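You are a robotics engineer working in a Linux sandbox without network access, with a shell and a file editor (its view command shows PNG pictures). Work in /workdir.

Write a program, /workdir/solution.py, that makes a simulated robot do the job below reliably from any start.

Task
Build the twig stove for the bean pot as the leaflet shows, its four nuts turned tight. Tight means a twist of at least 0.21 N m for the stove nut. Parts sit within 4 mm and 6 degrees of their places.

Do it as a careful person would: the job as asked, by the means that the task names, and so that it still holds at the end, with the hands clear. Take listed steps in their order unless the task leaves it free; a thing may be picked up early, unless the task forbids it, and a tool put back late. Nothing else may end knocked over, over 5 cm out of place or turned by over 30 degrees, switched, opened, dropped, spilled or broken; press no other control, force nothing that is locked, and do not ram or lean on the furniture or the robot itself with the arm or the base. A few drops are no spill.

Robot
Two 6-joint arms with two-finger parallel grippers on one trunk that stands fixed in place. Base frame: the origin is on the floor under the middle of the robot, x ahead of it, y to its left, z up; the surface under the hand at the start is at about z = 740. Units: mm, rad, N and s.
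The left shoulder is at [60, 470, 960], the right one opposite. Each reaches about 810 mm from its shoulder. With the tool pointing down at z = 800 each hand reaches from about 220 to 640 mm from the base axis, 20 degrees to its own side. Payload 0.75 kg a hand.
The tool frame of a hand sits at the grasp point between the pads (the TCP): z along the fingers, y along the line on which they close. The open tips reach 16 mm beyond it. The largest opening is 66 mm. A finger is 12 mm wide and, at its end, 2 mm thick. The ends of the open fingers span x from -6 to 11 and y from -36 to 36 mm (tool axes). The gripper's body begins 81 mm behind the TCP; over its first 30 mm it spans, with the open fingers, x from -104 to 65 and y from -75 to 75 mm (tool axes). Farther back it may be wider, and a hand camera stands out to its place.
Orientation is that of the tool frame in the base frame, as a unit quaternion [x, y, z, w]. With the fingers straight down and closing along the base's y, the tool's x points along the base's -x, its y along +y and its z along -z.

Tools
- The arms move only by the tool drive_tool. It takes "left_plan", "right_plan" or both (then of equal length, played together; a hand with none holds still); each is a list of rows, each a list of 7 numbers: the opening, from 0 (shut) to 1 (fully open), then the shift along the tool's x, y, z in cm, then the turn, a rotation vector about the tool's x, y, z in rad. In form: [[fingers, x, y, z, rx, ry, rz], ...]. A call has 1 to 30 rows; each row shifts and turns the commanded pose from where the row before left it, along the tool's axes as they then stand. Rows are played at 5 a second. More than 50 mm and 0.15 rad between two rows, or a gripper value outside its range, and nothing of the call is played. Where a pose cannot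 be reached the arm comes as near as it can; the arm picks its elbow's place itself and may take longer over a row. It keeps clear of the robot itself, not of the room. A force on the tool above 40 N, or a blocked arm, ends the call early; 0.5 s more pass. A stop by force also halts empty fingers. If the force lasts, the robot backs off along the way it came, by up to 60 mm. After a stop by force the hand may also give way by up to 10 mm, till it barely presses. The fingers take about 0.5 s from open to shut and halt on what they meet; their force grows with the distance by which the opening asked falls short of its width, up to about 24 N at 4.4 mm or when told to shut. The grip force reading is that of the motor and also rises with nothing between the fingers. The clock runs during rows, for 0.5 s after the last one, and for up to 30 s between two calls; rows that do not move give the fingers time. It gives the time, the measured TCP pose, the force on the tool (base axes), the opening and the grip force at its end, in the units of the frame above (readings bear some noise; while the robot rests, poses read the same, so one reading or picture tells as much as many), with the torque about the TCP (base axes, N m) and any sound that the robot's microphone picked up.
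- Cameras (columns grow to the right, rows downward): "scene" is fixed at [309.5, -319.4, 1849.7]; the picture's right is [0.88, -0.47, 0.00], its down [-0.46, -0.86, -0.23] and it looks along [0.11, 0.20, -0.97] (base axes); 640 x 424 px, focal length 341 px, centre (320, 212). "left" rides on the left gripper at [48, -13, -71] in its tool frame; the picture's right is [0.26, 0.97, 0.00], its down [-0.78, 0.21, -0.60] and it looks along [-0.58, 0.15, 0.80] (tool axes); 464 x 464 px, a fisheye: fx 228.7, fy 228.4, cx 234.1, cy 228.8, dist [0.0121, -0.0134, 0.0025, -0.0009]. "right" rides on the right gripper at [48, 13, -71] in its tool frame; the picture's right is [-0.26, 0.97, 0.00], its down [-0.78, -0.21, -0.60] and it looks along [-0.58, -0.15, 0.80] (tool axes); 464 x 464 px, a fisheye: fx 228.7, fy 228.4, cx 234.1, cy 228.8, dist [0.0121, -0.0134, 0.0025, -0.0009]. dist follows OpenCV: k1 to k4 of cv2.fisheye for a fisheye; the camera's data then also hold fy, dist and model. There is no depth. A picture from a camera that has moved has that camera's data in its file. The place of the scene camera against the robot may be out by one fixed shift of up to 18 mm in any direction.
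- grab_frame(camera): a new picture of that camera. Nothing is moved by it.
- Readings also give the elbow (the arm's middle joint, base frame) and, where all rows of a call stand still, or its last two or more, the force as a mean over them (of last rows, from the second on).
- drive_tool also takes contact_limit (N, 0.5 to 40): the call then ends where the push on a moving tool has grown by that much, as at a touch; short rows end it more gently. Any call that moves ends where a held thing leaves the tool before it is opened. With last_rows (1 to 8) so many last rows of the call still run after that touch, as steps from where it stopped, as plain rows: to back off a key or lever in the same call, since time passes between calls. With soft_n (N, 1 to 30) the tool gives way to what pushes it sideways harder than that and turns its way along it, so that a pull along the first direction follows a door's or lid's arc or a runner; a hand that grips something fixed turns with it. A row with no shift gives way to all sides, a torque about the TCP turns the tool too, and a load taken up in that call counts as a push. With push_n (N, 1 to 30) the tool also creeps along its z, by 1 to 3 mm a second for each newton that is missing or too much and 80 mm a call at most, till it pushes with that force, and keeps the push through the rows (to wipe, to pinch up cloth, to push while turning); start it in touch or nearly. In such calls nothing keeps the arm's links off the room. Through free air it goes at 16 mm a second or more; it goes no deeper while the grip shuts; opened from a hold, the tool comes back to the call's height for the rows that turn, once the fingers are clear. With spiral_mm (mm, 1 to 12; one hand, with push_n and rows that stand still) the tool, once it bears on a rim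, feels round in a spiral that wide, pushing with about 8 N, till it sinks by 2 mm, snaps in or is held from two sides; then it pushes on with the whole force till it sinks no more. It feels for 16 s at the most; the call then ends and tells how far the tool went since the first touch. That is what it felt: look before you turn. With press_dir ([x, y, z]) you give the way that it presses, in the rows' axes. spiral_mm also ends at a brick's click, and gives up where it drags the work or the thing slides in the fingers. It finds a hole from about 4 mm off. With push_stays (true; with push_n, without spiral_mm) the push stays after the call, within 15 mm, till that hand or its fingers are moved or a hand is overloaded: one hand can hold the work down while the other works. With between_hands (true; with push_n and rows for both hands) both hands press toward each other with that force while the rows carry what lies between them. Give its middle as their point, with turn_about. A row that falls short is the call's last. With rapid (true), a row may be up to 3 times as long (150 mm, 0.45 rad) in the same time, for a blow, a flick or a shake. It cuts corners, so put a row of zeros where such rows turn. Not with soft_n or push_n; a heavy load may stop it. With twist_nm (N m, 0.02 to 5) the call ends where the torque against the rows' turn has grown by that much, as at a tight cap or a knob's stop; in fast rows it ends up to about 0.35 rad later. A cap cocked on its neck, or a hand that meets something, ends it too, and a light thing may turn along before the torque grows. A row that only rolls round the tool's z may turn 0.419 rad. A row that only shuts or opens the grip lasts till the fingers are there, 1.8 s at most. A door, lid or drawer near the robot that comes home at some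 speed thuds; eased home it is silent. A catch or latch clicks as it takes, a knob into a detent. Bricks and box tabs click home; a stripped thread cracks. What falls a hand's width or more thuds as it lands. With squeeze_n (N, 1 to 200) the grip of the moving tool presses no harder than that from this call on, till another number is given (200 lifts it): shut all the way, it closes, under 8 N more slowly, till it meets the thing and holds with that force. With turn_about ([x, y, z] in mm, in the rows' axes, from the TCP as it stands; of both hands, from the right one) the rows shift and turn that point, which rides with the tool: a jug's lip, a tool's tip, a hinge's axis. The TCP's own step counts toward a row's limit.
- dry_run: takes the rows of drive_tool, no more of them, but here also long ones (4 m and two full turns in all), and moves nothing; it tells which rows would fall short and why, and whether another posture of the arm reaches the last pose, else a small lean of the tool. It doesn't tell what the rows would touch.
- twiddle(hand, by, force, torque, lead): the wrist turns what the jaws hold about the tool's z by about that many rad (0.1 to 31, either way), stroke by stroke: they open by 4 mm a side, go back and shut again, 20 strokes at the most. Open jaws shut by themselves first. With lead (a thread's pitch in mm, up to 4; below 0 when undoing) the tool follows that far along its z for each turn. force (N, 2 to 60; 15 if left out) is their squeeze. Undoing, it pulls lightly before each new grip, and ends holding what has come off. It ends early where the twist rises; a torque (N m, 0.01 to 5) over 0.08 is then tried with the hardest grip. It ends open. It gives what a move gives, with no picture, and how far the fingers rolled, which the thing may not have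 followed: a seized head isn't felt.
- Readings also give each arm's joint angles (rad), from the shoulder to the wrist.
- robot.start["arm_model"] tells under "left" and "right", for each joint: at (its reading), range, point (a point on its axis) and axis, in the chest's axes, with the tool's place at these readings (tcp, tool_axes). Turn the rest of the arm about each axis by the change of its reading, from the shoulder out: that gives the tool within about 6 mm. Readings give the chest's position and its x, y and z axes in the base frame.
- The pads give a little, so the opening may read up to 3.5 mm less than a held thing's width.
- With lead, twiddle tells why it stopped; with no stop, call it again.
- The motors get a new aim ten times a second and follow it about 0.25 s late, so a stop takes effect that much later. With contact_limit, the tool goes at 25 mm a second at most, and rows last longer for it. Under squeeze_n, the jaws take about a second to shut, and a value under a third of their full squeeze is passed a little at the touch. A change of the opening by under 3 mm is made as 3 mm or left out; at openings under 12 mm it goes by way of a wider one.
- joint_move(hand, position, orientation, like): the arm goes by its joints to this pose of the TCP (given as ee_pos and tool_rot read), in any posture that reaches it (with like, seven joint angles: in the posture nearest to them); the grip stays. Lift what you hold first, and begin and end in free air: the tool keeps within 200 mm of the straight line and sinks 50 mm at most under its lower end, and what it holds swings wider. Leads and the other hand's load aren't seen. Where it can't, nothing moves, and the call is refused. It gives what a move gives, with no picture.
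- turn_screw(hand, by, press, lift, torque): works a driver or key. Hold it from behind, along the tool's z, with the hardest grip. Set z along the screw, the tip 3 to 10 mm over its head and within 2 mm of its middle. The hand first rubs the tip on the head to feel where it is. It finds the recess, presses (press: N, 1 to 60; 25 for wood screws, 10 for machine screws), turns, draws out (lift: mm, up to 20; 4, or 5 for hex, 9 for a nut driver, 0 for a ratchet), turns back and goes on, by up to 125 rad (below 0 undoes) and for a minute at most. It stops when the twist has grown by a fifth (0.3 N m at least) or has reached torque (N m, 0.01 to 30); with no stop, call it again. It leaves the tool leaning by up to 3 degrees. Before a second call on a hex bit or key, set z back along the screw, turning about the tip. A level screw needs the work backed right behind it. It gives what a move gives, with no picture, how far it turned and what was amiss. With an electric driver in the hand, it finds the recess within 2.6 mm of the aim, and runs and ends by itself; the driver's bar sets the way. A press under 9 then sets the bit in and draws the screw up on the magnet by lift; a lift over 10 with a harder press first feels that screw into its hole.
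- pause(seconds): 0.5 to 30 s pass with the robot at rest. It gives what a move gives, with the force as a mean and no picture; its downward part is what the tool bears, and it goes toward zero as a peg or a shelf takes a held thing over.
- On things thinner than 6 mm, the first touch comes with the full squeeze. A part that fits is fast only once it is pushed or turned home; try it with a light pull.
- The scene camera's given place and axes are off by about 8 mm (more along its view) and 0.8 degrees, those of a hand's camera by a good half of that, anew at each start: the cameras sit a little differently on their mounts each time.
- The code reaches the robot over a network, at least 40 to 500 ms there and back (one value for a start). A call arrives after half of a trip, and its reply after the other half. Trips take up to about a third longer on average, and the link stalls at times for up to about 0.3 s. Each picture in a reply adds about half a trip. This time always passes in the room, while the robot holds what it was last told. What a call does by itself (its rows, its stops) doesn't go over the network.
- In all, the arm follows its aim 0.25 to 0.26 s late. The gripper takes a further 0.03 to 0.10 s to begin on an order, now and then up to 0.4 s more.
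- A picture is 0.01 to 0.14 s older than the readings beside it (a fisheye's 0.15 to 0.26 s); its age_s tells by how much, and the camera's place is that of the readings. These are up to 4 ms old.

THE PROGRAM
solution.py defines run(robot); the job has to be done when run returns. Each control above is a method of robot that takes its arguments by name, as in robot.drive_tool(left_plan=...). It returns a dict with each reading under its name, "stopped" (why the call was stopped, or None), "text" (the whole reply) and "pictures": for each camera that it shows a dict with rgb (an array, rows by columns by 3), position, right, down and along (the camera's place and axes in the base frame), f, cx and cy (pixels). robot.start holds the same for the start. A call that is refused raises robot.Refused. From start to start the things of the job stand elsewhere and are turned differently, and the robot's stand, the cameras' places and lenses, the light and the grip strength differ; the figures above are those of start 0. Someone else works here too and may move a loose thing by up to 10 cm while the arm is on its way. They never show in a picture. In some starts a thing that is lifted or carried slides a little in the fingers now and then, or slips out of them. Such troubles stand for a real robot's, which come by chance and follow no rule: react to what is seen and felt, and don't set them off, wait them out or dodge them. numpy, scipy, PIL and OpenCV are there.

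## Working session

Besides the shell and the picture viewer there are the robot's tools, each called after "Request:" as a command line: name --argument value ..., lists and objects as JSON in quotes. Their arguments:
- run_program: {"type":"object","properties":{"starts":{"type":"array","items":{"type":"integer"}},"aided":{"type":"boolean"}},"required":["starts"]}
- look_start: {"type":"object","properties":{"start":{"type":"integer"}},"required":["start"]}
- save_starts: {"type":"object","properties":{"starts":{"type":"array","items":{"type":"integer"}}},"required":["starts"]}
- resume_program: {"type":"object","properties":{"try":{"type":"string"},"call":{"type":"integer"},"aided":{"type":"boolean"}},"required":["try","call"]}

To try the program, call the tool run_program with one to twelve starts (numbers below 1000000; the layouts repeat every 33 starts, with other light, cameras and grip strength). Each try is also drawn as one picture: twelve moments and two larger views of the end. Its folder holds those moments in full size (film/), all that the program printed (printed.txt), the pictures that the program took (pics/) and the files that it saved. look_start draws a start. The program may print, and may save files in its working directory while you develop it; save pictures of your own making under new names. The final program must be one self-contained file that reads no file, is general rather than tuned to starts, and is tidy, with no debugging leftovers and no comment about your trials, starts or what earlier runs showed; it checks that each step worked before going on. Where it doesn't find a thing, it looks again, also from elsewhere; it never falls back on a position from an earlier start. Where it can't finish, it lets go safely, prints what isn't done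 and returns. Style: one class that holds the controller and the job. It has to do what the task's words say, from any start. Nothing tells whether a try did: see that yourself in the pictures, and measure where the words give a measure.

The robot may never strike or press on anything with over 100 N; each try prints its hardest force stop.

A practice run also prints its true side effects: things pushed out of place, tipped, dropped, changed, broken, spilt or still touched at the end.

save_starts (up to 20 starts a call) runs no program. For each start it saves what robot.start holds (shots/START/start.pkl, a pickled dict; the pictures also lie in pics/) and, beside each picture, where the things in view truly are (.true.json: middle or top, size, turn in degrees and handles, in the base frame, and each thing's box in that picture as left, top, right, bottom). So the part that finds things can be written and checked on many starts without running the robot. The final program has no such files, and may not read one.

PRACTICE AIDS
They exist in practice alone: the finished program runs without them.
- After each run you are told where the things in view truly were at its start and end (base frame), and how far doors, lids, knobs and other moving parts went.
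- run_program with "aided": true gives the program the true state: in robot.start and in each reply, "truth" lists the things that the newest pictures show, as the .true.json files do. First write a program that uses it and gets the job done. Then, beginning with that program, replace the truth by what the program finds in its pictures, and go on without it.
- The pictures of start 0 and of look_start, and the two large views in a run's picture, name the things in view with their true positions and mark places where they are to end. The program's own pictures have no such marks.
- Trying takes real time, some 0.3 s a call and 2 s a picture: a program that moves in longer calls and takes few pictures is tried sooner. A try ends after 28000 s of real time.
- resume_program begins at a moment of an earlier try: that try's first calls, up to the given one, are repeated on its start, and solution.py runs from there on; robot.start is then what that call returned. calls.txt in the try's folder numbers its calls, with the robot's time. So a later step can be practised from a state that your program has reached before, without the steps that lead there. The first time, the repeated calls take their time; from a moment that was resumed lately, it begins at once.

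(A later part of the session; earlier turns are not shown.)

```bash
cd /workdir/dev; cat src/d_vision.py; cat dv.py; cat sb.sh l.sh build.sh
```

```text
# ---------------------------------------------------------------------------------- pictures

class Picture:
    """A camera's picture and its edges; `frame` is the pose of the camera."""

    DIRECTIONS = 8
    CONTRAST = 0.025
    PINHOLE = (1 / 3, 2 / 15, 17 / 315, 62 / 2835)

    def __init__(self, data):
        rgb = np.asarray(data["rgb"], np.float32)
        self.rgb = np.asarray(data["rgb"], np.uint8) #DEV
        axes = np.array([data["right"], data["down"], data["along"]]).T
        self.frame = pose(data["position"], Rotation.from_matrix(axes).as_matrix())
        self.focal = np.array([data["f"], data.get("fy", data["f"])], np.float32)
        self.centre = np.array([data["cx"], data["cy"]], np.float32)
        self.bend = np.float32([*data.get("dist", self.PINHOLE)[::-1], 1])
        rows, columns = np.indices(rgb.shape[:2])
        self.clear = np.hypot(columns - self.centre[0], rows - self.centre[1]) < 1.065 * self.focal[0]
        self.clear[[0, 1, -2, -1]] = self.clear[:, [0, 1, -2, -1]] = False
        self.shade = cv2.GaussianBlur(np.log(rgb + 60), (0, 0), 0.6)
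        self.arm = self.joints = None

    @property
    def eye(self):
        return self.frame[:3, 3]

    def cover(self, corners):
        """Masks what a convex piece with these corners hides."""
        depth = unit(corners.mean(0))
        flat = corners / (corners @ depth)[:, None]
        rim = flat[cv2.convexHull(np.float32(np.cross(flat, depth)[:, :2]), returnPoints=False)[:, 0]]
        rim = np.linspace(rim, np.roll(rim, -1, 0), 6, endpoint=False, axis=1).reshape(-1, 3)
        border = [np.round(self.pixels(rim)).astype(np.int32)]
        hidden = cv2.fillPoly(np.zeros(self.clear.shape, np.uint8), border, 1)
        self.clear &= cv2.polylines(hidden, border, True, 1, 5) == 0

    def pixels(self, points):
        """Where points of the camera's frame show."""
        aside = np.sqrt(points[..., 0] ** 2 + points[..., 1] ** 2 + 1e-12)
        angle = np.arctan2(aside, points[..., 2])
        scale = angle * np.polyval(self.bend, np.minimum(angle, 1.4) ** 2) / aside
        return points[..., :2] * scale[..., None] * self.focal + self.centre

    def cells(self, pixels):
        rows, columns = self.clear.shape
        return (np.clip(pixels[..., 1] + 0.5, 0, rows - 1).astype(int),
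                np.clip(pixels[..., 0] + 0.5, 0, columns - 1).astype(int))

    def shows(self, points, things=()):
        """Which points of the base frame are in view."""
        shown = self.clear[self.cells(self.pixels(carry(inverse(self.frame), points)))]
        shown[shown] = ~screened(points[shown], self.eye, things)
        return shown

    def _worth(self, strength):
        return strength ** 2 / (strength ** 2 + self.CONTRAST ** 2)

    @cached_property
    def edge_nearness(self):
        """For each direction, a map that is high on edges that face that way and fades off them."""
        across = cv2.Sobel(self.shade, -1, 1, 0, scale=1 / 8)
        down = cv2.Sobel(self.shade, -1, 0, 1, scale=1 / 8)
        mean = np.full((1, 3), 1 / 3)
        xx, yy, xy = (cv2.transform(a * b, mean) for a, b in ((across, across), (down, down), (across, down)))
        strength, facing = np.sqrt(xx + yy), np.arctan2(2 * xy, xx - yy) / 2
        rows, columns = np.indices(strength.shape, np.float32)
        dx, dy = np.cos(facing), np.sin(facing)
        beside = np.maximum(cv2.remap(strength, columns + dx, rows + dy, cv2.INTER_LINEAR),
                            cv2.remap(strength, columns - dx, rows - dy, cv2.INTER_LINEAR))
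        crest = (strength >= beside) & self.clear
        worth, facing = self._worth(strength[crest]), facing[crest]
        kernels = [cv2.getStructuringElement(kind, (3, 3)) for kind in (cv2.MORPH_CROSS, cv2.MORPH_RECT)]
        maps = np.zeros((self.DIRECTIONS, *strength.shape), np.float32)
        for index, layer in enumerate(maps):
            layer[crest] = worth * np.cos(facing - index * np.pi / self.DIRECTIONS) ** 8
            for kernel in kernels * 3:
                np.maximum(layer, 0.72 * cv2.dilate(layer, kernel), out=layer)
        maps[:, ~self.clear] = 0.2
        return maps

    def explained(self, things, width):
        """For each direction, a map of the strips along those edges of the things that face that way."""
        maps = np.zeros((self.DIRECTIONS, *self.clear.shape), np.uint8)
        for thing in things:
            maps[Trace(self, thing.shape, thing.pose, [other for other in things if other is not thing], 3000).cells] = 1
        maps |= np.roll(maps, 1, 0) | np.roll(maps, -1, 0)
        return np.array([cv2.dilate(layer, np.ones((width, width))) for layer in maps], bool)

    def enclosure(self, known):
        """A map that is high inside small closed outlines, other than those of the known things."""
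        narrow, long = [], []
        for index, layer in enumerate(np.maximum(self.edge_nearness - 0.3, 0) / 0.7 * ~self.explained(known, 7)):
            way, sides = rotation(Z * index * np.pi / self.DIRECTIONS)[:2, 0], []
            for reach in (15, -15, 26, -26):
                ends = np.round(26 + np.outer([2 * np.sign(reach), reach], way)).astype(int).tolist()
                sides.append(cv2.dilate(layer, cv2.line(np.zeros((53, 53), np.uint8), *ends, 1)).clip(0))
            narrow.append(np.sqrt(sides[0] * sides[1]))
            long.append((sides[2] + sides[3]) / 2)
        return np.sqrt(cv2.GaussianBlur(np.max(narrow * np.roll(long, self.DIRECTIONS // 2, 0), 0), (0, 0), 1.5))

    def edges_across(self, pixels, normals, reach):
        """Offsets and worth of the edges that cross each normal within so many pixels."""
        offsets = np.arange(-reach - 1, reach + 1.1, 0.5)
        line = pixels[:, None] + offsets[:, None] * normals[:, None]
        aside = (normals[:, ::-1] * [1.2, -1.2])[:, None]
        left, middle, right = (cv2.remap(self.shade, (line + side * aside).astype(np.float32), None, cv2.INTER_CUBIC)
                               for side in (-1, 0, 1))
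        profile = (left + middle + right) / 3
        strength = norm(profile[:, 2:] - profile[:, :-2]) / 3 ** 0.5
        skew = norm(right - left)[:, 2:-2] / 3 ** 0.5 / 2.4
        before, peak, after = strength[:, :-2], strength[:, 1:-1], strength[:, 2:]
        crest = (peak > before) & (peak >= after) & (skew < 0.7 * peak) & self.clear[self.cells(line[:, 2:-2])]
        worth = self._worth(peak) * crest * (peak / (strength.max(1, keepdims=True) + 1e-9)) ** 0.3
        places = offsets[2:-2] + crest * 0.25 * (after - before) / np.maximum(2 * peak - before - after, 1e-9)
        best = np.argsort(-worth, axis=1)[:, :3]
        return np.take_along_axis(places, best, 1), np.take_along_axis(worth, best, 1)


class Trace:
    """Evenly spread points of as much of a shape's outline as a picture can show."""

    def __init__(self, picture, shape, frame, others, most):
        self.picture, self.back = picture, inverse(picture.frame)
        eye, seen = carry(inverse(frame), picture.eye), self.back @ frame
        points, runs = shape.outline(eye)
        pixels = picture.pixels(carry(seen, points))
        strokes = picture.pixels(carry(seen, points + runs)) - pixels
        lengths = norm(strokes) * picture.clear[picture.cells(pixels)]
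        spacing = max(2.0, lengths.sum() / most)
        chosen = np.diff(np.floor(np.cumsum(np.minimum(lengths, spacing)) / spacing), prepend=0) > 0
        chosen[chosen] = ~shape.hides(points[chosen], eye)
        chosen[chosen] = ~screened(carry(frame, points[chosen]), picture.eye, others)
        self.points, self.runs = points[chosen], runs[chosen]
        self.length = np.maximum(lengths[chosen], spacing).sum()
        facing = np.arctan2(-strokes[chosen, 0], strokes[chosen, 1]) / np.pi
        self.facing = np.round(facing * picture.DIRECTIONS).astype(int) % picture.DIRECTIONS
        self.cells = (self.facing, *picture.cells(pixels[chosen]))

    def __len__(self):
        return len(self.points)

    def nearness(self, frames):
        """For each of some poses near the trace's own, how near its points lie to edges, summed up."""
        pixels = self.picture.pixels(carry_all(np.float32(self.back @ frames), np.float32(self.points)))
        return self.picture.edge_nearness[(self.facing, *self.picture.cells(pixels))].sum(1)

    def project(self, frame):
        """Pixels and normals of the points, and how the pixels move with the pose."""
        frame = self.back @ frame
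        seen = carry(frame, self.points)
        pixels = self.picture.pixels(seen)
        slope = np.stack([self.picture.pixels(seen + 0.01 * axis) - pixels for axis in frame[:3, :3].T], -1) * 100
        along = unit(np.einsum("nij,nj->ni", slope, self.runs))
        return pixels, along[:, ::-1] * [1, -1], np.concatenate([slope, np.cross(self.points[:, None], slope)], 2)

    def edges(self, frame, reach):
        """How the points move across the outline with the pose, and the edges that lie that way.

        At a short reach, an edge counts only for the line of the outline that it is nearest to.
        """
        pixels, normals, motion = self.project(frame)
        motion = np.einsum("ni,nij->nj", normals, motion)
        places, worth = self.picture.edges_across(pixels, normals, reach)
        if reach <= 3:
            pixels, normals = np.float32(pixels), np.float32(normals)
            tangents = normals[:, ::-1] * np.float32([1, -1])
            across, along = (ways @ pixels.T - (ways * pixels).sum(1, keepdims=True) for ways in (normals, tangents))
            across *= (np.abs(along) < 0.6 * self.length / len(self)) & (np.abs(normals @ normals.T) > 0.9)
            worth *= places < 0.6 * np.where(across > 0.8, across, np.inf).min(1, keepdims=True)
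            worth *= places > 0.6 * np.where(across < -0.8, across, -np.inf).max(1, keepdims=True)
        return motion, places, worth


class Match:
    """A shape's pose as fitted to pictures.

    `share` is how much of its visible outline lies on their edges, `length` that outline's length
    in pixels, `information` what the pictures alone tell of the pose, and `surprise` how far the
    pose is from the one expected, in squared deviations.
    """

    def __init__(self, frame, share=0.0, length=0.0, information=np.zeros((6, 6)), surprise=0.0):
        self.pose, self.share, self.length = frame, share, length
        self.information, self.surprise = information, surprise

    @property
    def merit(self):
        return self.share - 0.002 * self.surprise * (1 + self.surprise / 8)


class Fit:
    """Fits a shape to the edges of some pictures, near a guess of its pose with a given covariance."""

    def __init__(self, pictures, shape, guess, spread, others=()):
        self.pictures, self.shape, self.others = pictures, shape, others
        self.guess, self.spread, self.firmness = guess, spread, np.linalg.inv(spread)

    def _traces(self, frame, most):
        most = max(100, most / max(1, len(self.pictures)))
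        traces = (Trace(picture, self.shape, frame, self.others, most) for picture in self.pictures)
        return [trace for trace in traces if len(trace) >= 10]

    def _search(self, traces, count):
        """Promising poses, by annealed random search."""
        random, total = np.random.default_rng(0), sum(map(len, traces))
        root = np.linalg.cholesky(self.spread)
        scaled = np.vstack([trace.project(self.guess)[2] for trace in traces]).reshape(-1, 6) @ root
        sizes, ways = np.linalg.eigh(scaled.T @ scaled / total)
        sizes, root = np.sqrt(np.maximum(sizes, 1e-9)), root @ ways

        def frames(draws):
            changes = draws @ root.T
            return self.guess @ poses(changes[:, :3], Rotation.from_rotvec(changes[:, 3:]).as_matrix())

        def scores(draws):
            tried = frames(draws)
            return sum(trace.nearness(tried) for trace in traces) / total - 0.002 * (draws ** 2).sum(1)

        draws = random.normal(size=(int(np.clip(12 * np.prod(1 + sizes / 2), 200, 2500)), 6))
        draws[0] = 0
        values = scores(draws)
        for keep, tries, stride in ((24, 16, 3.0), (14, 20, 2.0), (8, 24, 1.2), (count, 30, 0.7)):
            leaders = []
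            for index in np.argsort(-values)[:200]:
                if len(leaders) < keep and (norm((draws[leaders] - draws[index]) * sizes) > 2.5).all():
                    leaders.append(index)
            steps = random.normal(size=(len(leaders), tries, 6)) * np.minimum(0.6 * stride / sizes, 0.6)
            steps[:, 0] = 0
            trials = draws[leaders, None] + steps
            values = scores(trials.reshape(-1, 6)).reshape(-1, tries)
            draws, values = trials[np.arange(len(leaders)), values.argmax(1)], values.max(1)
        return list(frames(draws[values > 0.8 * values.max() - 0.01]))

    def _settle(self, traces, frame, widths):
        """Draws the outline onto the nearest edges, heeding ever nearer ones."""
        edges = [trace.edges(frame, round(2 * widths[0] + 1)) for trace in traces]
        motion, places, worth = (np.vstack(column) for column in zip(*edges))
        before, change = to_change(inverse(self.guess) @ frame), np.zeros(6)
        trust = min(1.0, 150 / len(places)) / 0.6 ** 2
        for width in widths:
            misses = places - (motion @ change)[:, None]
            likely = worth * np.exp(-0.5 * (misses / width) ** 2)
            weights = likely / (likely.sum(1, keepdims=True) + 0.15) * trust
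            information = motion.T @ (weights.sum(1)[:, None] * motion)
            pull = motion.T @ (weights * misses).sum(1) - self.firmness @ (before + change)
            change = change + np.linalg.solve(information + self.firmness, pull)
        share = (worth * np.exp(-0.5 * ((places - (motion @ change)[:, None]) / 0.9) ** 2)).max(1).mean()
        length, total = sum(trace.length for trace in traces), before + change
        return Match(frame @ from_change(change), share, length, information, total @ self.firmness @ total)

    def best(self, rivals=4):
        """The best match, after so many rival poses have been followed up."""
        few, traces = self._traces(self.guess, 220), self._traces(self.guess, 450)
        if not few or not traces:
            return Match(self.guess)
        starts = self._search(few, rivals) + [self.guess]
        best = max((self._settle(traces, start, (2, 2, 1.5, 1.5, 1, 1, 1)) for start in starts), key=merit)
        traces = self._traces(best.pose, 900)
        if not traces:
            return Match(self.guess)
        for widths in ((1.5, 1.5, 1.2, 1, 1), (1, 0.8, 0.7, 0.7), (0.7, 0.7, 0.7)):
            best = self._settle(traces, best.pose, widths)
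        return best


def merit(match):
    return match.merit


def support(match):
    """How much more of the pictures' edges the match explains than chance would."""
    return (match.share - 0.33) * match.length


def scan(pictures, shape, stances, places, others=(), most=60):
    """Tries each stance of the shape at all of some neighbouring places; gives scores and poses, best first."""
    found = []
    for stance in stances:
        frames = poses(places + stance[:3, 3], stance[:3, :3])
        traces = [Trace(picture, shape, pose(places.mean(0)) @ stance, others, most) for picture in pictures]
        scores = sum(trace.nearness(frames) for trace in traces) / (sum(map(len, traces)) + 10)
        found.append((scores.max(), frames[scores.argmax()]))
    return sorted(found, key=lambda pair: -pair[0])


"""development wrapper: logging, checkpoints"""
import os
os.environ['OPENBLAS_NUM_THREADS']='1'
import pickle,time,sys,traceback
import numpy as np
np.set_printoptions(precision=2,suppress=True,linewidth=200)
from lib import *
import pk
class Tap:
    def __init__(s,robot): s._r=robot;s.start=robot.start;s.Refused=robot.Refused;s.n=0;s.last=robot.start;s.truth=robot.start.get('truth');s.f=open('replies.pkl','wb');s.data=None
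    def __getattr__(s,k):
        def call(**kw):
            s.n+=1;r=getattr(s._r,k)(**kw)
            if 'left_ee_pos' in r: s.last=r
            if r.get('truth'): s.truth=r['truth']
            if k=='grab_frame': s.data=list(r['pictures'].values())[0]
            pickle.dump((s.n,k,kw,{a:b for a,b in r.items() if a!='pictures'}),s.f);s.f.flush()
            return r
        return call
def extra(r):
    return ' / '.join(l for l in r['text'].split('\n') if not l.startswith(('time:','chest','left_','right_')) and 'joints allow' not in l)
class Dev(StoveBuilder):
    def __init__(s,robot):
        s._log=open('log.txt','w');s._np=0;os.makedirs('looks',exist_ok=True);s._mv=open('moves.pkl','wb');s._mk=open('marks.pkl','wb')
        super().__init__(Tap(robot))
    def note(s,*a):
        print('[%d %.0f]'%(s.robot.n,s.robot.last['time']),*[round(float(x),2) if isinstance(x,(float,np.floating)) else x for x in a],file=s._log,flush=True)
        if a[0]=='SETBACK':
            s._sb=getattr(s,'_sb',0)+1
            if s._sb>s.MOST: raise SystemExit('too many setbacks')
    MOST=7
    def say(s,*a): s.note('*',*a)
    def keep(s,p):
        p.n=s.robot.n
        pickle.dump(dict(data=s.robot.data,side=p.arm.side,joints=p.joints,width=p.arm.width,errors=p.arm.errors,mount=p.arm.mount,truth=s.robot.truth),open('looks/%04d.pkl'%s.robot.n,'wb'))
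    def mark(s,p,shape,m):
        pickle.dump((p.n,shape,inverse(p.frame)@m.pose,m.share),s._mk);s._mk.flush()
    def read(s,r):
        super().read(r)
        pickle.dump((s.robot.n,[(a.command,a.joints,a.lead,a.width,a.force) for a in s.arms]),s._mv);s._mv.flush()
        if s.robot.n and extra(r): s.note('TEXT',extra(r))
        return r
    def checkpoint(s,name):
        pickle.dump({k:v for k,v in s.__dict__.items() if k[0]!='_' and k!='robot'},open('ck_%d.pkl'%s.robot.n,'wb'));s.note('CHECKPOINT',name)
    def restore(s,path):
        s.__dict__.update(pickle.load(open('/workdir/runs/'+path,'rb')));s.robot.n=int(path.split('_')[-1][:-4]);s.read(s.robot.start)
        for a in s.arms:
            if not hasattr(a,'target'): a.target=a.joints;a.trim=np.zeros(3);a.lead=np.zeros(6)

    def go_on(s,upto=None):
        todo=[k for k in STEPS[:upto] for _ in range(len(k.seats)-sum(p.fitted for p in s.parts if p.kind is k))]
        print([k.name for k in s.assemble(todo)]);s.persist(s.finish,4)
# sb.sh RUN : setbacks of each start, compact
for d in /workdir/runs/0$1_start${2:-*}; do echo "== ${d##*_}: $(awk '/\* move/{m=$5" "$6} /\* haul/{m="haul"} /SETBACK/{s=$0; sub(/^[^S]*SETBACK /,"",s); sub(/stopped in row [0-9]* /,"",s); sub(/; the commanded.*/,"",s); sub(/ on the tool passed.*/,"",s); gsub(/the |stove /,"",s); print $1"]",m":",s}' $d/log.txt | sed 's/stove //' | tr '\n' '|') fitted $(grep -c 'CHECKPOINT fitted' $d/log.txt)/19"; done
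python lg.py "$@" | grep -v "settle\|lower" | sed 's/wide [^|]*| //g; s/TEXT[^|]*| //' | cut -c1-${W:-190}
cd /workdir/dev; cat src/*.py > lib.py
```

```bash
cd /workdir/dev; cat src/e_arm.py; sh sb.sh 52
```

```text
# -------------------------------------------------------------------------------------- arms

class Hand:
    """The gripper at a given opening, in the tool frame."""

    EDGES = [((8.52, 0.97, 19.14), (19.09, 24.47, -34.31), 40), ((-0.9, 0.02, 17.08), (-24.04, 6.25, -48.32), 40),
             ((9.31, 0.04, 16.88), (-0.9, 0.02, 17.08), 8), ((9.31, 0.04, 16.88), (19.18, 6.14, -37.4), 20),
             ((2.65, 1.92, -0.66), (-15.69, 6.91, -52.02), 25), ((2.65, 1.92, -0.66), (10.57, 5.89, -40.8), 20)]
    SCREWS = [(12.45, 8.07, -61.2), (0.57, 7.9, -61.22), (-11.19, 7.68, -61.25)]
    TIP = np.array([(9.3, 0, 17), (9.3, 2, 17), (-1, 0, 17), (-1, 2, 17)])
    KNEE = np.array([(19.5, 6, -38), (19.5, 25.5, -37), (-21, 5.5, -38), (-21, 25.5, -37)])
    ROOT = np.array([(x, y, z) for x in (-26, 19.5) for y in (6.5, 26.5) for z in (-50, -80)])
    BULGE = np.array([(18 + 11 * np.cos(angle), y, -48.5 + 11 * np.sin(angle))
                      for angle in np.linspace(-2, 2, 11) for y in (6.3, 26.5)])

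    def __init__(self, opening):
        self.opening = opening

    def both(self, points):
        return [(points + Y * self.opening / 2) * [1, side, 1] for side in SIDES]

    def outline(self, eye):
        """The edges of the fingers that show to the hand's own camera."""
        points, runs = [], []
        for start, end, count in self.EDGES:
            points.append(start + np.linspace(0.04, 0.9, count)[:, None] * np.subtract(end, start))
            runs.append(np.tile(np.subtract(end, start) / count, (count, 1)))
        outward = np.array([rotation(Y * index * np.pi / 4)[0] for index in range(8)])
        for screw in self.SCREWS:
            points.append(screw + 0.9 * outward)
            runs.append(np.cross(Y, outward))
        runs = np.vstack(runs)
        return np.vstack(self.both(np.vstack(points))), np.vstack([runs * [1, side, 1] for side in SIDES])

    def hides(self, points, eye):
        return np.zeros(len(points), bool)

    def pieces(self):
        """Corners of convex pieces that cover the fingers."""
        pieces = (np.vstack([self.TIP, self.KNEE]), np.vstack([self.KNEE, self.ROOT]), self.BULGE)
        return [finger for piece in pieces for finger in self.both(piece)]

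    def fingers(self):
        """The fingers as a stack of boxes."""
        layers = [self.TIP + share * (self.KNEE - self.TIP) for share in (0, 0.1, 0.2, 0.35, 0.5, 0.75, 1)]
        pieces = [np.vstack(pair) for pair in zip(layers, layers[1:] + [np.vstack([self.ROOT, self.BULGE])])]
        return Shape([np.c_[finger.min(0), finger.max(0)] for piece in pieces for finger in self.both(piece)])

    def balls(self, camera_side):
        """Balls (x, y, z, radius) that cover the fingers, the gripper's body, the camera and the wrist."""
        balls = []
        for share in (0, 0.07, 0.15, 0.25, 0.38, 0.54, 0.74, 1):
            corners = self.TIP + share * (self.KNEE - self.TIP)
            radius = (corners[1, 1] - corners[0, 1]) / 2
            row = np.linspace(corners[:2].mean(0) - 0.7 * radius * X, corners[2:].mean(0) + 0.7 * radius * X, 3)
            balls += [(*centre, radius) for centre in np.vstack(self.both(row - Z))]
        balls += [(*centre, 16) for centre in np.vstack(self.both(np.array([(-14, 16, -58), (16, 16, -54)])))]
        balls += [(x, y, -87, 15) for x in (-12, 10) for y in np.linspace(-64, 64, 9)]
        balls += [(55, 15 * camera_side, -79, 15), (34, 12 * camera_side, -85, 10)]
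        balls += [(x, y, z, 15) for x, z in ((-48, -122), (-76, -119), (-98, -109)) for y in (-12, 12)]
        balls += [(0, 0, -115, 30)] + [(0, 0, z, 45) for z in (-150, -180, -210)]
        return np.array(balls)


class Arm:
    """One arm: its geometry, what has been learnt of its errors, and its latest readings.

    The six joints are waist, shoulder, elbow, forearm roll, wrist pitch and wrist roll. To get them
    to their `target`, their `command` allows for sag and runs ahead by a `lead` against friction.
    `trim` shifts the tool's goals by as much as it still misses them.
    """

    UPPER, CRANK, FORE, HAND = 305.85, 0.19595, 300.0, 199.8
    LOW = np.array([-2.4, -0.21, 0.36, -2.9, 0.3, -2.95])
    HIGH = np.array([2.4, 1.19, 2.8, 2.9, 2.16, 2.95])
    MOUNT = pose((48.3, 12.9, -70.6), Rotation.from_matrix(
        [[-0.25668, -0.77553, -0.57677], [0.9665, -0.20576, -0.15345], [0.00033, -0.59684, 0.80236]]).as_matrix())
    LINK = Shape(rods=[(0, 0, 45, -40, 300)])
    ERROR_SPREAD = np.array([0.02, 0.03, 0.03, 0.04, 0.04, 0.08, 0.015, 0.015, 0.015, 0.015])

    def __init__(self, side):
        self.side = side
        self.sign = 1 if side == "right" else -1
        self.signs = np.array([self.sign, 1, 1, self.sign, 1, self.sign])
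        self.shoulder = np.array([60, -470 * self.sign, 960.0])
        self.mount = np.diag([1, self.sign, 1, 1]) @ self.MOUNT @ np.diag([self.sign, 1, 1, 1])
        self.errors = np.zeros(10)
        self.joints = self.target = self.lead = self.command = np.zeros(6)
        self.trim = self.force = np.zeros(3)
        self.twist = 0.0
        self.width = self.opening = 66.0
        self.load = self.grip = self.hold = None
        self.home, self.parked = pose((355, -455 * self.sign, 965), DOWN), True
        self.elbow_room = np.inf

    def links(self, joints):
        """The frames of the six joints and of the tool, by the drawings."""
        frame, frames = pose(self.shoulder), []
        reaches = (0, 0, self.UPPER, self.FORE, 0, 0)
        for axis, reach, angle in zip((Z, Y, Y, Z, Y, Z), reaches, joints + self.CRANK * np.array([0, 1, -1, 0, 0, 0])):
            frame = frame @ pose(Z * reach, rotation(axis * angle))
            frames.append(frame)
        return frames + [frame @ pose(Z * self.HAND)]

    def jacobian(self, joints, point=(0, 0, 0)):
        """How a point of the tool shifts, and the tool turns, with each joint."""
        *frames, tool = self.links(joints)
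        axes = np.array([frame[:3, column] for frame, column in zip(frames, (2, 1, 1, 2, 1, 2))])
        return np.hstack([np.cross(axes, carry(tool, point) - np.array(frames)[:, :3, 3]), axes]).T

    def burden(self, joints):
        """Roughly how hard the arm's weight turns each joint, in parts of the most that it can."""
        _, shoulder, elbow, roll, pitch, _ = joints.T
        level, steep = np.sin(shoulder + elbow), np.cos(shoulder + elbow)
        on_elbow = level + 0.3 * (steep * np.sin(pitch) * np.cos(roll) + level * np.cos(pitch))
        return np.array([0 * level, 0.8 * np.sin(shoulder + self.CRANK) + 0.5 * on_elbow, on_elbow,
                         -level * np.sin(pitch) * np.sin(roll),
                         level * np.cos(pitch) * np.cos(roll) + steep * np.sin(pitch), 0 * level]).T

    def bend(self, joints):
        """By how much the joints truly stand beyond their readings."""
        return self.errors[:6] + np.r_[0, self.errors[6:], 0] * self.burden(joints)

    def tool_at(self, joints):
        return self.links(joints + self.bend(joints))[-1]

    @property
    def tool(self):
        return self.tool_at(self.joints)

    def tools_at(self, path):
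        return np.array([self.tool_at(joints) for joints in path])

    def bulk(self):
        """The arm and its hand as things that can be in the way."""
        _, upper, fore, *_, tool = self.links(self.joints + self.bend(self.joints))
        return [Thing(self.LINK, upper), Thing(self.LINK, fore), Thing(GRIPPER, tool),
                Thing(Hand(self.width).fingers(), tool)]

    def balls(self):
        """Balls in the tool's frame that cover the hand and what it holds."""
        balls = Hand(max(self.width, self.opening)).balls(self.sign)
        if self.load:
            balls = np.vstack([balls, self.load.shape.balls @ self.hold.T + np.r_[self.hold[:3, 3], 0]])
        return balls

    def solve(self, tools):
        """The joint readings for one or more true poses of the tool; the elbow is straight if they are too far."""
        wrist = self.wrist(tools)
        cosine = np.clip((norm(wrist) ** 2 - self.UPPER ** 2 - self.FORE ** 2) / (2 * self.UPPER * self.FORE), -1, 1)
        waist, elbow = np.arctan2(wrist[..., 1], wrist[..., 0]), np.arccos(cosine)
        shoulder = (np.arctan2(norm(wrist[..., :2]), wrist[..., 2])
                    - np.arctan2(self.FORE * np.sin(elbow), self.UPPER + self.FORE * cosine))
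        rest = Rotation.from_euler("zy", -np.stack([waist, shoulder + elbow], -1)).as_matrix() @ tools[..., :3, :3]
        true = np.stack([waist, shoulder - self.CRANK, elbow + self.CRANK, np.arctan2(rest[..., 1, 2], rest[..., 0, 2]),
                         np.arccos(np.clip(rest[..., 2, 2], -1, 1)), np.arctan2(rest[..., 2, 1], -rest[..., 2, 0])], -1)
        return true - self.bend(true - self.bend(true))

    def wrist(self, tools):
        return tools[..., :3, 3] - self.HAND * tools[..., :3, 2] - self.shoulder

    def leaned(self, tool):
        """This pose of the tool; at the end of the reach, leaned back about the load's foot or the fingertips."""
        pivot, axis = pose(carry(tool, self.hold[:3, 3] if self.load else PINCH)), unit(np.cross(self.wrist(tool), Z))
        tools = np.array([pivot @ turned(axis * angle * DEG) @ inverse(pivot) @ tool for angle in np.linspace(0, 5, 21)])
        _, shoulder, elbow, *_ = self.solve(tools[:-1]).T
        return tools[np.sum((shoulder > 1.15) | (elbow < 0.52))]

    def rise(self, joints, height):
        """The joints' way straight up to this height; it bends inward rather than straighten the elbow."""
        tool = self.tool_at(joints)
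        climb = height - tool[2, 3]
        if climb < 1:
            return [joints]
        tools = np.array([raised(tool, step) for step in np.linspace(0, climb, int(climb / 20) + 2)[1:]])
        wrists, reach = self.wrist(tools), max(592, norm(self.wrist(tool)))
        excess = norm(wrists[:, :2]) - np.sqrt(reach ** 2 - wrists[:, 2] ** 2)
        tools[:, :2, 3] -= unit(wrists[:, :2]) * np.maximum(excess, 0)[:, None]
        return [joints, *np.clip(self.solve(tools), self.LOW + 0.04, self.HIGH - 0.04)]

    def leeway(self, joints):
        """How far the joints are from the nearest of their limits, or from taking the elbow to the wall."""
        outward = -self.sign * np.sin(joints[..., 0]) * (100 + self.UPPER * np.sin(joints[..., 1] + self.CRANK))
        limits = np.minimum((joints - self.LOW) * [1, 1, 0.45, 1, 1, 1], self.HIGH - joints).min(-1)
        return np.minimum(limits, (self.elbow_room - outward) / 150)

    def sag(self, joints):
        """How far each joint's command has to stand off to bear the weight of the arm and its load."""
        loaded = 4e-6 * self.load.kind.weight * self.jacobian(joints)[2] if self.load else 0
        return loaded - np.array([0, 0.02, 0.007, 0.005, 0.005, 0]) * self.burden(joints)

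    def slack(self, joints):
        """How far each joint's command has to run ahead to overcome its friction."""
        return (np.array([2.5, 5, 4, 3, 4, 1.5]) + np.array([0, 10, 4, 2, 2, 0]) * np.abs(self.burden(joints))) / 1000

    def read(self, reply):
        """Takes in the readings; the tool's position is read more finely than the joints."""
        joints = np.delete(reply[f"{self.side}_joint angles"], 2) * self.signs
        miss = reply[f"{self.side}_ee_pos"] - self.links(joints)[-1][:3, 3]
        joints = joints + np.linalg.pinv(self.jacobian(joints)[:3]) @ miss
        self.joints, self.width = joints, reply[f"{self.side}_width"]
        self.force = np.array(reply[f"{self.side}_ft_force"])
        self.twist = reply[f"{self.side}_torque"][2]
        if self.load:
            self.load.pose = self.tool @ self.hold

    def overload(self, joints, weight, point):
        """By how much the arm and a weight at this point are a greater burden than the shoulder can lift."""
        return self.burden(joints)[..., 1] + weight * norm((point - self.shoulder)[:2]) / 7000 - 1.62

    def eased(self, joints):
        """These joint angles; but while the shoulder can't lift, other joints stand in for its short moves upward."""
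        if not self.load or self.overload(self.joints, self.load.kind.weight, self.load.middle) < 0:
            return joints
        lack = np.clip(self.joints[1] - joints[1], 0, 0.04)
        motion = self.jacobian(joints, self.hold[:3, 3])[:3]
        waist, elbow, pitch = -lack * np.linalg.solve(motion[:, ::2], motion[:, 1])
        return joints + [waist, max(lack - 0.015, 0), elbow, 0, pitch, 0]

    def row(self, before, after):
        """The shift (cm) and the turn of the tool from one command to another."""
        return to_change(inverse(self.links(before)[-1]) @ self.links(after)[-1]) / [10, 10, 10, 1, 1, 1]

    def commands(self, path):
        """Moves the target along the path, and gives the commands that make the joints follow it."""
        result = []
        for joints in path:
            slack = self.slack(joints)
            self.target, self.lead = joints, np.clip(self.lead + 4 * (joints - self.target), -slack, slack)
            result.append(np.clip(self.eased(joints) + self.sag(joints) + self.lead, self.LOW, self.HIGH))
        return result


== start37: [77] pot rest: (right hand): arm was blocked|[97] haul: (right hand): arm was blocked|[117] haul: a pose was out of reach|[136] haul: a pose was out of reach|[145] nut: no hand can take nut to its place|[157] nut: no hand can take nut to its place|[530] nut: nut binds before it is down|[574] nut: nut does not get tight|[619] nut: nut does not get tight|[664] nut: nut does not get tight|[696] nut: nut binds before it is down|[741] nut: nut does not get tight|[896] nut: nut has moved| fitted 13/19
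== start42: [205] nut: (right hand): force|[226] haul: (right hand): arm was blocked|[272] nut: (left hand): held thing left tool|[397] fire brick: hand has met something|[935] nut: nut does not get tight|[985] nut: nut does not get tight|[1033] nut: nut does not get tight|[1080] nut: nut does not get tight|[1131] nut: nut does not get tight| fitted 19/19
== start43: [104] pot rest: (right hand): arm was blocked|[122] haul: (right hand): arm was blocked|[470] nut: (left hand): held thing left tool|[622] nut: nut does not get tight|[667] nut: nut does not get tight|[713] nut: nut does not get tight|[756] nut: nut does not get tight|[800] nut: nut does not get tight|[843] nut: nut does not get tight|[886] nut: nut does not get tight| fitted 19/19
== start55: [146] nut: (right hand): force|[147] nut: (right hand): held thing left tool|[168] haul: (left hand): held thing left tool|[441] top: (left hand): force|[445] top: (left hand): force|[449] top: (left hand): force|[453] top: (left hand): force|[502] top: (left hand): arm was blocked (hand on something outside)|[531] top: (right hand): force|[587] top: no top was found|[650] top: no top was found| fitted 9/19
== start57: [46] nut: nut can't be put down as it is held|[54] haul: nut can't be put down as it is held|[57] haul: nut can't be put down as it is held|[60] haul: nut can't be put down as it is held|[63] haul: nut can't be put down as it is held|[66] haul: nut can't be put down as it is held|[69] haul: nut can't be put down as it is held|[72] haul: nut can't be put down as it is held|[76] haul: nut can't be put down as it is held|[189] pot rest: (right hand): arm was blocked|[209] haul: (right hand): arm was blocked|[315] wall: wall can't be put down as it is held|[388] wall: wall does not go into its place| fitted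 5/19
== start61: [109] pot rest: (left hand): arm was blocked|[374] wall: wall is not where it was|[389] wall: wall is not where it was|[432] wall: no hand can take wall to its place|[452] wall: wall is not where it was|[469] wall: wall is not where it was|[605] wall: wall does not sit in hand as it did|[609] wall: (left hand): force|[650] wall: (left hand): force|[650] wall: wall can't be put down as it is held| fitted 6/19
```

```bash
cd /workdir/dev; cat > /tmp/e.py <<'E'
import glob,re,collections,numpy as np
R=collections.defaultdict(list)
for f in sorted(glob.glob('/workdir/runs/0[45]*/log.txt')):
    if int(f.split('/')[3][:3])<46: continue
    m=None;cur=[]
    for l in open(f):
        w=l.split()
        if '* move' in l: m=' '.join(w[4:6]);cur=[]
        if len(w)>4 and w[2] in('in','down'):
            try: cur.append((w[2],int(w[3]),float(w[4]),float(w[5])))
            except: pass
        if '* inserted' in l or 'does not go into' in l:
            R[m].append((f.split('/')[3],w[0],cur,'ok' if 'inserted' in l else 'FAIL'));cur=[]
for k,v in R.items():
    a=np.array([c[-1][2:] for _,_,c,o in v if c and o=='ok'])
    print(k,len(v),'attempts',np.bincount([c[-1][1] for _,_,c,o in v if c]),'final h',np.percentile(a[:,0],[0,50,90,100]).round(1),'aside',np.percentile(a[:,1],[50,90,97,100]).round(1))
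for k in('stove wall','stove front'):
    a=np.array([c[-2][2:] for _,_,c,o in R[k] if len(c)>1 and c[-1][0]=='down' and c[-2][2]>50])
    print(k,'in: h',np.percentile(a[:,0],[0,10,50,90,100]).round(1),'aside',np.sort(a[:,1])[-12:],np.median(a[:,1]))
    for r in R[k]:
        if r[2] and (r[2][-1][1]>0 or r[2][-1][3]>4.5): print('  ',r)
E
python - < /tmp/e.py | cut -c1-330
```

```text
ash pan 37 attempts [35  2] final h [-0.8  2.1  3.2  3.5] aside [1.8 2.8 3.4 4.1]
fire grate 29 attempts [29] final h [0.9 1.1 2.1 3.7] aside [1.4 2.4 2.8 2.9]
fire brick 92 attempts [86  3  1  2] final h [-3.4  0.9  2.1  3.4] aside [1.2 2.6 4.4 4.7]
stove wall 105 attempts [59  7  4  2 33] final h [-4.1  4.9  9.1 10.6] aside [1.5 3.5 5.4 8.4]
stove nut 50 attempts [48  2] final h [-2.2  5.7  8.9 10. ] aside [1.3 3.2 4.5 6.8]
pot rest 44 attempts [43  0  1] final h [-1.5  0.6  2.8  3.6] aside [0.8 1.7 2.1 4. ]
stove front 13 attempts [12  1] final h [2.9 4.6 8.  9.5] aside [1.4 2.5 4.3 5.3]
stove top 10 attempts [8 2] final h [1.  1.5 2.1 2.9] aside [1.5 2.2 2.3 2.3]
twig bar 9 attempts [9] final h [-3.1  1.3  3.6  4. ] aside [2.2 4.9 7.4 8.4]
stove wall in: h [85.6 88.  90.1 93.3 95.3] aside [ 2.5   2.55  2.75  2.89  3.12  3.21  3.22  3.48  4.61  4.84  6.03 12.19] 1.02
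   ('049_start42', '[360', [('in', 0, 101.39, 2.48), ('in', 1, 91.46, 1.13), ('down', 1, 5.63, 5.22), ('in', 2, 103.93, 6.96), ('in', 3, 93.59, 2.1), ('down', 3, 3.85, 5.12), ('in', 4, 91.0, 1.58), ('down', 4, 3.52, 3.79)], 'ok')
   ('049_start42', '[436', [('in', 0, 102.57, 6.36), ('in', 1, 100.62, 4.89), ('in', 2, 103.4, 5.89), ('in', 3, 101.28, 5.96), ('in', 4, 103.01, 1.83)], 'FAIL')
   ('049_start42', '[592', [('in', 0, 23.41, 122.28), ('down', 0, -51.09, 90.6), ('in', 1, 51.71, 100.82), ('down', 1, -29.04, 93.01), ('in', 2, 58.06, 88.97), ('down', 2, -32.19, 76.8), ('in', 3, 51.46, 89.76), ('down', 3, -32.13, 73.22), ('in', 4, 48.79, 88.48), ('down', 4, -33.13, 72.58)], 'FAIL')
   ('049_start51', '[292', [('in', 0, 103.25, 1.57), ('in', 1, 103.3, 1.29), ('in', 2, 89.57, 2.55), ('down', 2, 3.91, 0.78)], 'ok')
   ('050_start34', '[321', [('in', 0, 101.93, 5.27), ('in', 1, 103.45, 4.45), ('in', 2, 102.0, 4.87), ('in', 3, 93.34, 0.88), ('down', 3, 2.6, 0.94)], 'ok')
   ('050_start35', '[469', [('in', 0, 126.96, 29.29), ('in', 1, 94.39, 5.53), ('in', 0, 99.33, 8.14), ('in', 1, 89.09, 1.67), ('down', 1, 14.5, 9.68), ('in', 2, 96.08, 8.15), ('in', 3, 93.8, 11.71), ('down', 3, 9.1, 11.51), ('in', 4, 98.82, 6.03)], 'FAIL')
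   ('050_start35', '[552', [('in', 0, 109.42, 8.75), ('in', 1, 104.91, 4.34), ('in', 2, 134.03, 29.69), ('in', 3, 104.82, 5.69), ('in', 4, 151.41, 67.39)], 'FAIL')
   ('050_start35', '[595', [('in', 0, 103.4, 15.63), ('in', 1, 93.38, 3.12), ('down', 1, 8.13, 2.84)], 'ok')
   ('050_start37', '[437', [('in', 0, 98.98, 2.68), ('in', 1, 93.39, 2.89), ('down', 1, 4.99, 1.9)], 'ok')
   ('050_start37', '[945', [('in', 0, 23.5, 2.93), ('in', 1, 14.84, 5.37), ('down', 1, 2.69, 1.4)], 'ok')
   ('050_start37', '[1012', [('in', 0, 104.16, 5.27), ('in', 1, 104.19, 13.2), ('in', 2, 104.11, 12.07), ('in', 3, 106.11, 4.45), ('in', 4, 106.15, 19.37)], 'FAIL')
   ('050_start37', '[1038', [('in', 0, 17.2, 4.59), ('in', 1, 9.16, 1.14), ('down', 1, 2.56, 2.33)], 'ok')
   ('050_start44', '[318', [('in', 0, 102.76, 1.69), ('in', 1, 103.07, 2.15), ('in', 2, 87.69, 3.48), ('down', 2, 5.23, 1.05)], 'ok')
   ('051_start37', '[254', [('in', 0, 107.01, 4.33), ('in', 1, 85.62, 1.05), ('down', 1, 9.21, 8.44)], 'ok')
   ('051_start37', '[346', [('in', 0, 13.54, 1.18), ('down', 0, 12.34, 2.53), ('in', 1, 13.16, 1.45), ('down', 1, 13.1, 3.04), ('in', 2, 12.98, 3.71), ('down', 2, 14.8, 3.57), ('in', 3, 12.04, 1.33), ('down', 3, 13.53, 1.88), ('in', 4, 11.43, 1.6), ('down', 4, 12.22, 2.2)], 'FAIL')
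   ('051_start37', '[425', [('in', 0, 15.98, 2.96), ('in', 1, 13.2, 5.73), ('down', 1, 13.13, 5.45), ('in', 2, 13.07, 1.7), ('down', 2, 9.74, 2.98), ('in', 3, 18.86, 1.08), ('in', 4, 9.62, 6.92), ('down', 4, 6.21, 6.68)], 'FAIL')
   ('051_start37', '[511', [('in', 0, 18.41, 1.72), ('in', 1, 19.18, 2.17), ('in', 2, 16.93, 2.83), ('in', 3, 20.68, 0.55), ('in', 4, 15.27, 1.83)], 'FAIL')
   ('051_start37', '[591', [('in', 0, 12.05, 3.46), ('down', 0, 10.6, 1.6), ('in', 1, 14.87, 3.89), ('down', 1, 14.07, 2.58), ('in', 2, 7.05, 2.71), ('down', 2, 13.68, 4.45), ('in', 3, 7.59, 2.22), ('down', 3, 8.16, 1.54), ('in', 4, 17.27, 3.22)], 'FAIL')
   ('051_start39', '[305', [('in', 0, 96.19, 2.48), ('in', 1, 94.43, 3.06), ('down', 1, 13.05, 4.32), ('in', 2, 95.36, 4.5), ('down', 2, 12.07, 5.33), ('in', 3, 95.08, 4.41), ('down', 3, 12.19, 4.88), ('in', 4, 93.68, 4.61), ('down', 4, 13.71, 4.05)], 'FAIL')
   ('051_start39', '[363', [('in', 0, 97.67, 4.85), ('in', 1, 112.08, 1.3), ('in', 2, 106.59, 3.25), ('in', 3, 106.09, 0.49), ('in', 4, 105.94, 1.12)], 'FAIL')
   ('051_start39', '[418', [('in', 0, 107.66, 2.71), ('in', 1, 105.65, 1.92), ('in', 2, 106.68, 1.84), ('in', 3, 106.42, 2.31), ('in', 4, 106.42, 3.48)], 'FAIL')
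   ('051_start39', '[463', [('in', 0, 107.48, 3.8), ('in', 1, 107.51, 4.57), ('in', 2, 88.71, 0.61), ('down', 2, 9.3, 3.7)], 'ok')
   ('051_start39', '[493', [('in', 0, 88.11, 3.22), ('down', 0, 7.82, 8.44)], 'ok')
   ('051_start39', '[538', [('in', 0, 108.75, 3.66), ('in', 1, 108.24, 4.81), ('in', 2, 91.64, 0.86), ('down', 2, 9.74, 3.49)], 'ok')
   ('051_start39', '[683', [('in', 0, 111.19, 2.67), ('in', 1, 113.15, 12.22), ('in', 2, 111.9, 3.34), ('in', 3, 90.7, 2.54), ('down', 3, 13.33, 6.06), ('in', 4, 95.3, 4.84), ('down', 4, 12.53, 2.47)], 'FAIL')
   ('051_start39', '[755', [('in', 0, 109.26, 1.76), ('in', 1, 114.97, 5.54), ('in', 2, 114.74, 4.82), ('in', 3, 95.49, 5.26), ('down', 3, 20.02, 6.06), ('in', 4, 88.18, 2.5), ('down', 4, 32.33, 4.84)], 'FAIL')
   ('051_start39', '[833', [('in', 0, 9.44, 1.57), ('down', 0, 8.78, 1.39), ('in', 1, 9.16, 1.19), ('down', 1, 8.5, 1.1), ('in', 2, 8.1, 2.28), ('down', 2, 8.37, 2.54), ('in', 3, 21.06, 5.6), ('in', 4, 8.29, 1.83), ('down', 4, 10.59, 0.64)], 'FAIL')
   ('051_start39', '[931', [('in', 0, 35.71, 19.31), ('in', 1, 18.23, 12.15), ('in', 2, 18.78, 4.34), ('in', 3, 19.43, 15.44), ('in', 4, 19.15, 3.54)], 'FAIL')
   ('051_start43', '[314', [('in', 0, 7.95, 1.67), ('down', 0, 12.32, 1.8), ('in', 1, 7.31, 1.89), ('down', 1, 7.25, 1.13), ('in', 2, 20.17, 2.59), ('in', 3, 9.15, 0.79), ('down', 3, 6.54, 1.39), ('in', 4, 23.18, 1.43)], 'FAIL')
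   ('051_start43', '[399', [('in', 0, 106.78, 1.8), ('in', 1, 110.0, 1.9), ('in', 2, 101.62, 3.75), ('in', 3, 90.52, 0.34), ('down', 3, 8.18, 2.57)], 'ok')
   ('051_start43', '[551', [('in', 0, 12.53, 0.34), ('down', 0, 12.15, 2.72), ('in', 1, 12.07, 1.03), ('down', 1, 11.53, 2.26), ('in', 2, 11.78, 0.75), ('down', 2, 7.01, 1.91), ('in', 3, 6.22, 1.45), ('down', 3, 6.78, 1.74), ('in', 4, 11.06, 0.49), ('down', 4, 10.63, 2.39)], 'FAIL')
   ('051_start43', '[672', [('in', 0, 12.86, 4.82), ('down', 0, 12.33, 4.82), ('in', 1, 12.46, 0.71), ('down', 1, 12.24, 3.23), ('in', 2, 12.16, 0.91), ('down', 2, 11.94, 3.13), ('in', 3, 8.11, 2.26), ('down', 3, 11.58, 1.18), ('in', 4, 11.78, 0.76), ('down', 4, 7.54, 1.97)], 'FAIL')
   ('051_start55', '[411', [('in', 0, 14.46, 1.57), ('down', 0, 11.71, 0.77), ('in', 1, 10.33, 0.78), ('down', 1, 11.21, 1.04), ('in', 2, 10.59, 1.55), ('down', 2, 11.47, 1.34), ('in', 3, 10.2, 1.49), ('down', 3, 8.23, 1.95), ('in', 4, 22.22, 5.68)], 'FAIL')
   ('051_start55', '[481', [('in', 0, 11.17, 1.61), ('down', 0, 10.24, 0.95), ('in', 1, 12.44, 1.43), ('down', 1, 9.28, 3.57), ('in', 2, 6.92, 1.51), ('down', 2, 7.18, 3.2), ('in', 3, 23.81, 2.73), ('in', 4, 10.02, 1.91), ('down', 4, 7.04, 3.18)], 'FAIL')
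   ('051_start55', '[559', [('in', 0, 19.54, 2.06), ('in', 1, 8.42, 3.83), ('down', 1, 15.2, 0.82), ('in', 2, 9.0, 6.3), ('down', 2, 10.55, 1.33), ('in', 3, 9.5, 2.18), ('down', 3, 5.24, 4.62), ('in', 4, 8.4, 5.8), ('down', 4, 12.67, 2.03)], 'FAIL')
   ('051_start55', '[724', [('in', 0, 96.14, 8.02), ('in', 1, 87.91, 4.96), ('in', 0, 93.31, 5.2), ('down', 0, 17.99, 26.33), ('in', 1, 123.18, 28.21), ('in', 2, 92.89, 6.34), ('down', 2, 0.63, 11.88), ('in', 3, 90.08, 5.2), ('down', 3, 49.01, 38.16), ('in', 4, 90.83, 6.03), ('down', 4, -3.65, 13.67)], 'FAIL')
   ('051_start55', '[807', [('in', 0, 92.71, 5.86), ('in', 0, 93.23, 0.28), ('in', 0, 94.79, 1.53), ('down', 0, 12.87, 3.64), ('in', 1, 94.66, 0.86), ('down', 1, 5.26, 2.11)], 'ok')
   ('051_start61', '[448', [('in', 0, 13.46, 5.41), ('down', 0, 12.1, 4.85), ('in', 1, 12.84, 4.54), ('down', 1, 12.54, 4.71), ('in', 2, 11.66, 3.07), ('down', 2, 12.02, 5.13), ('in', 3, 10.99, 2.8), ('down', 3, 11.61, 3.63), ('in', 4, 11.4, 7.8), ('down', 4, 10.92, 8.56)], 'FAIL')
   ('051_start61', '[526', [('in', 0, 11.18, 2.24), ('down', 0, 15.84, 2.63), ('in', 1, 11.85, 2.53), ('down', 1, 11.48, 4.45), ('in', 2, 11.97, 3.69), ('down', 2, 10.68, 4.37), ('in', 3, 10.68, 7.95), ('down', 3, 16.09, 9.48), ('in', 4, 17.43, 12.37)], 'FAIL')
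   ('051_start61', '[600', [('in', 0, 11.5, 6.78), ('down', 0, 8.19, 3.78), ('in', 1, 8.09, 1.88), ('down', 1, 8.83, 1.3), ('in', 2, 10.77, 1.9), ('down', 2, 8.57, 1.09), ('in', 3, 26.74, 1.17), ('in', 4, 10.86, 0.86), ('down', 4, 8.26, 0.68)], 'FAIL')
   ('051_start61', '[662', [('in', 0, 9.24, 0.48), ('down', 0, 7.59, 1.69), ('in', 1, 26.96, 1.21), ('in', 2, 18.94, 2.6), ('in', 3, 18.43, 3.22), ('in', 4, 8.9, 1.94), ('down', 4, 7.67, 3.3)], 'FAIL')
   ('051_start61', '[726', [('in', 0, 8.61, 0.41), ('down', 0, 7.1, 0.9), ('in', 1, 25.21, 1.78), ('in', 2, 8.28, 1.01), ('down', 2, 6.29, 1.0), ('in', 3, 21.56, 1.39), ('in', 4, 11.31, 0.74), ('down', 4, 7.08, 1.77)], 'FAIL')
   ('051_start61', '[785', [('in', 0, 10.34, 0.58), ('down', 0, 7.09, 2.96), ('in', 1, 26.89, 3.4), ('in', 2, 10.98, 2.9), ('down', 2, 7.05, 2.21), ('in', 3, 10.34, 0.88), ('down', 3, 6.78, 1.65), ('in', 4, 31.32, 4.2)], 'FAIL')
   ('051_start61', '[850', [('in', 0, 6.74, 1.44), ('down', 0, 6.81, 2.69), ('in', 1, 20.81, 1.89), ('in', 2, 9.66, 0.96), ('down', 2, 6.47, 0.91), ('in', 3, 6.06, 2.37), ('down', 3, 6.11, 0.69), ('in', 4, 19.89, 3.37)], 'FAIL')
   ('051_start61', '[909', [('in', 0, 9.57, 1.22), ('down', 0, 7.21, 1.13), ('in', 1, 20.11, 2.2), ('in', 2, 10.05, 1.16), ('down', 2, 6.5, 1.37), ('in', 3, 9.73, 2.36), ('down', 3, 6.46, 2.04), ('in', 4, 20.88, 2.11)], 'FAIL')
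   ('052_start57', '[388', [('in', 0, 10.91, 0.9), ('down', 0, 11.35, 6.03), ('in', 1, 14.0, 0.68), ('down', 1, 11.16, 3.29), ('in', 2, 15.08, 1.21), ('in', 3, 15.35, 3.85), ('in', 4, 14.29, 0.94), ('down', 4, 10.73, 0.81)], 'FAIL')
   ('052_start61', '[368', [('in', 0, 95.85, 5.35), ('down', 0, 38.89, 6.66), ('in', 1, 88.27, 12.19), ('down', 1, 3.15, 5.63)], 'ok')
stove front in: h [87.3 88.5 90.9 93.7 94.8] aside [0.46 0.47 0.52 0.85 0.94 0.97 0.98 1.02 1.06 1.3  2.6  3.29] 0.97
   ('046_start55', '[358', [('in', 0, 92.96, 2.5), ('down', 0, 7.55, 2.24), ('in', 1, 94.85, 2.6), ('down', 1, 5.8, 2.05)], 'ok')
   ('051_start43', '[743', [('in', 0, 93.93, 1.06), ('down', 0, 9.53, 5.32)], 'ok')
```

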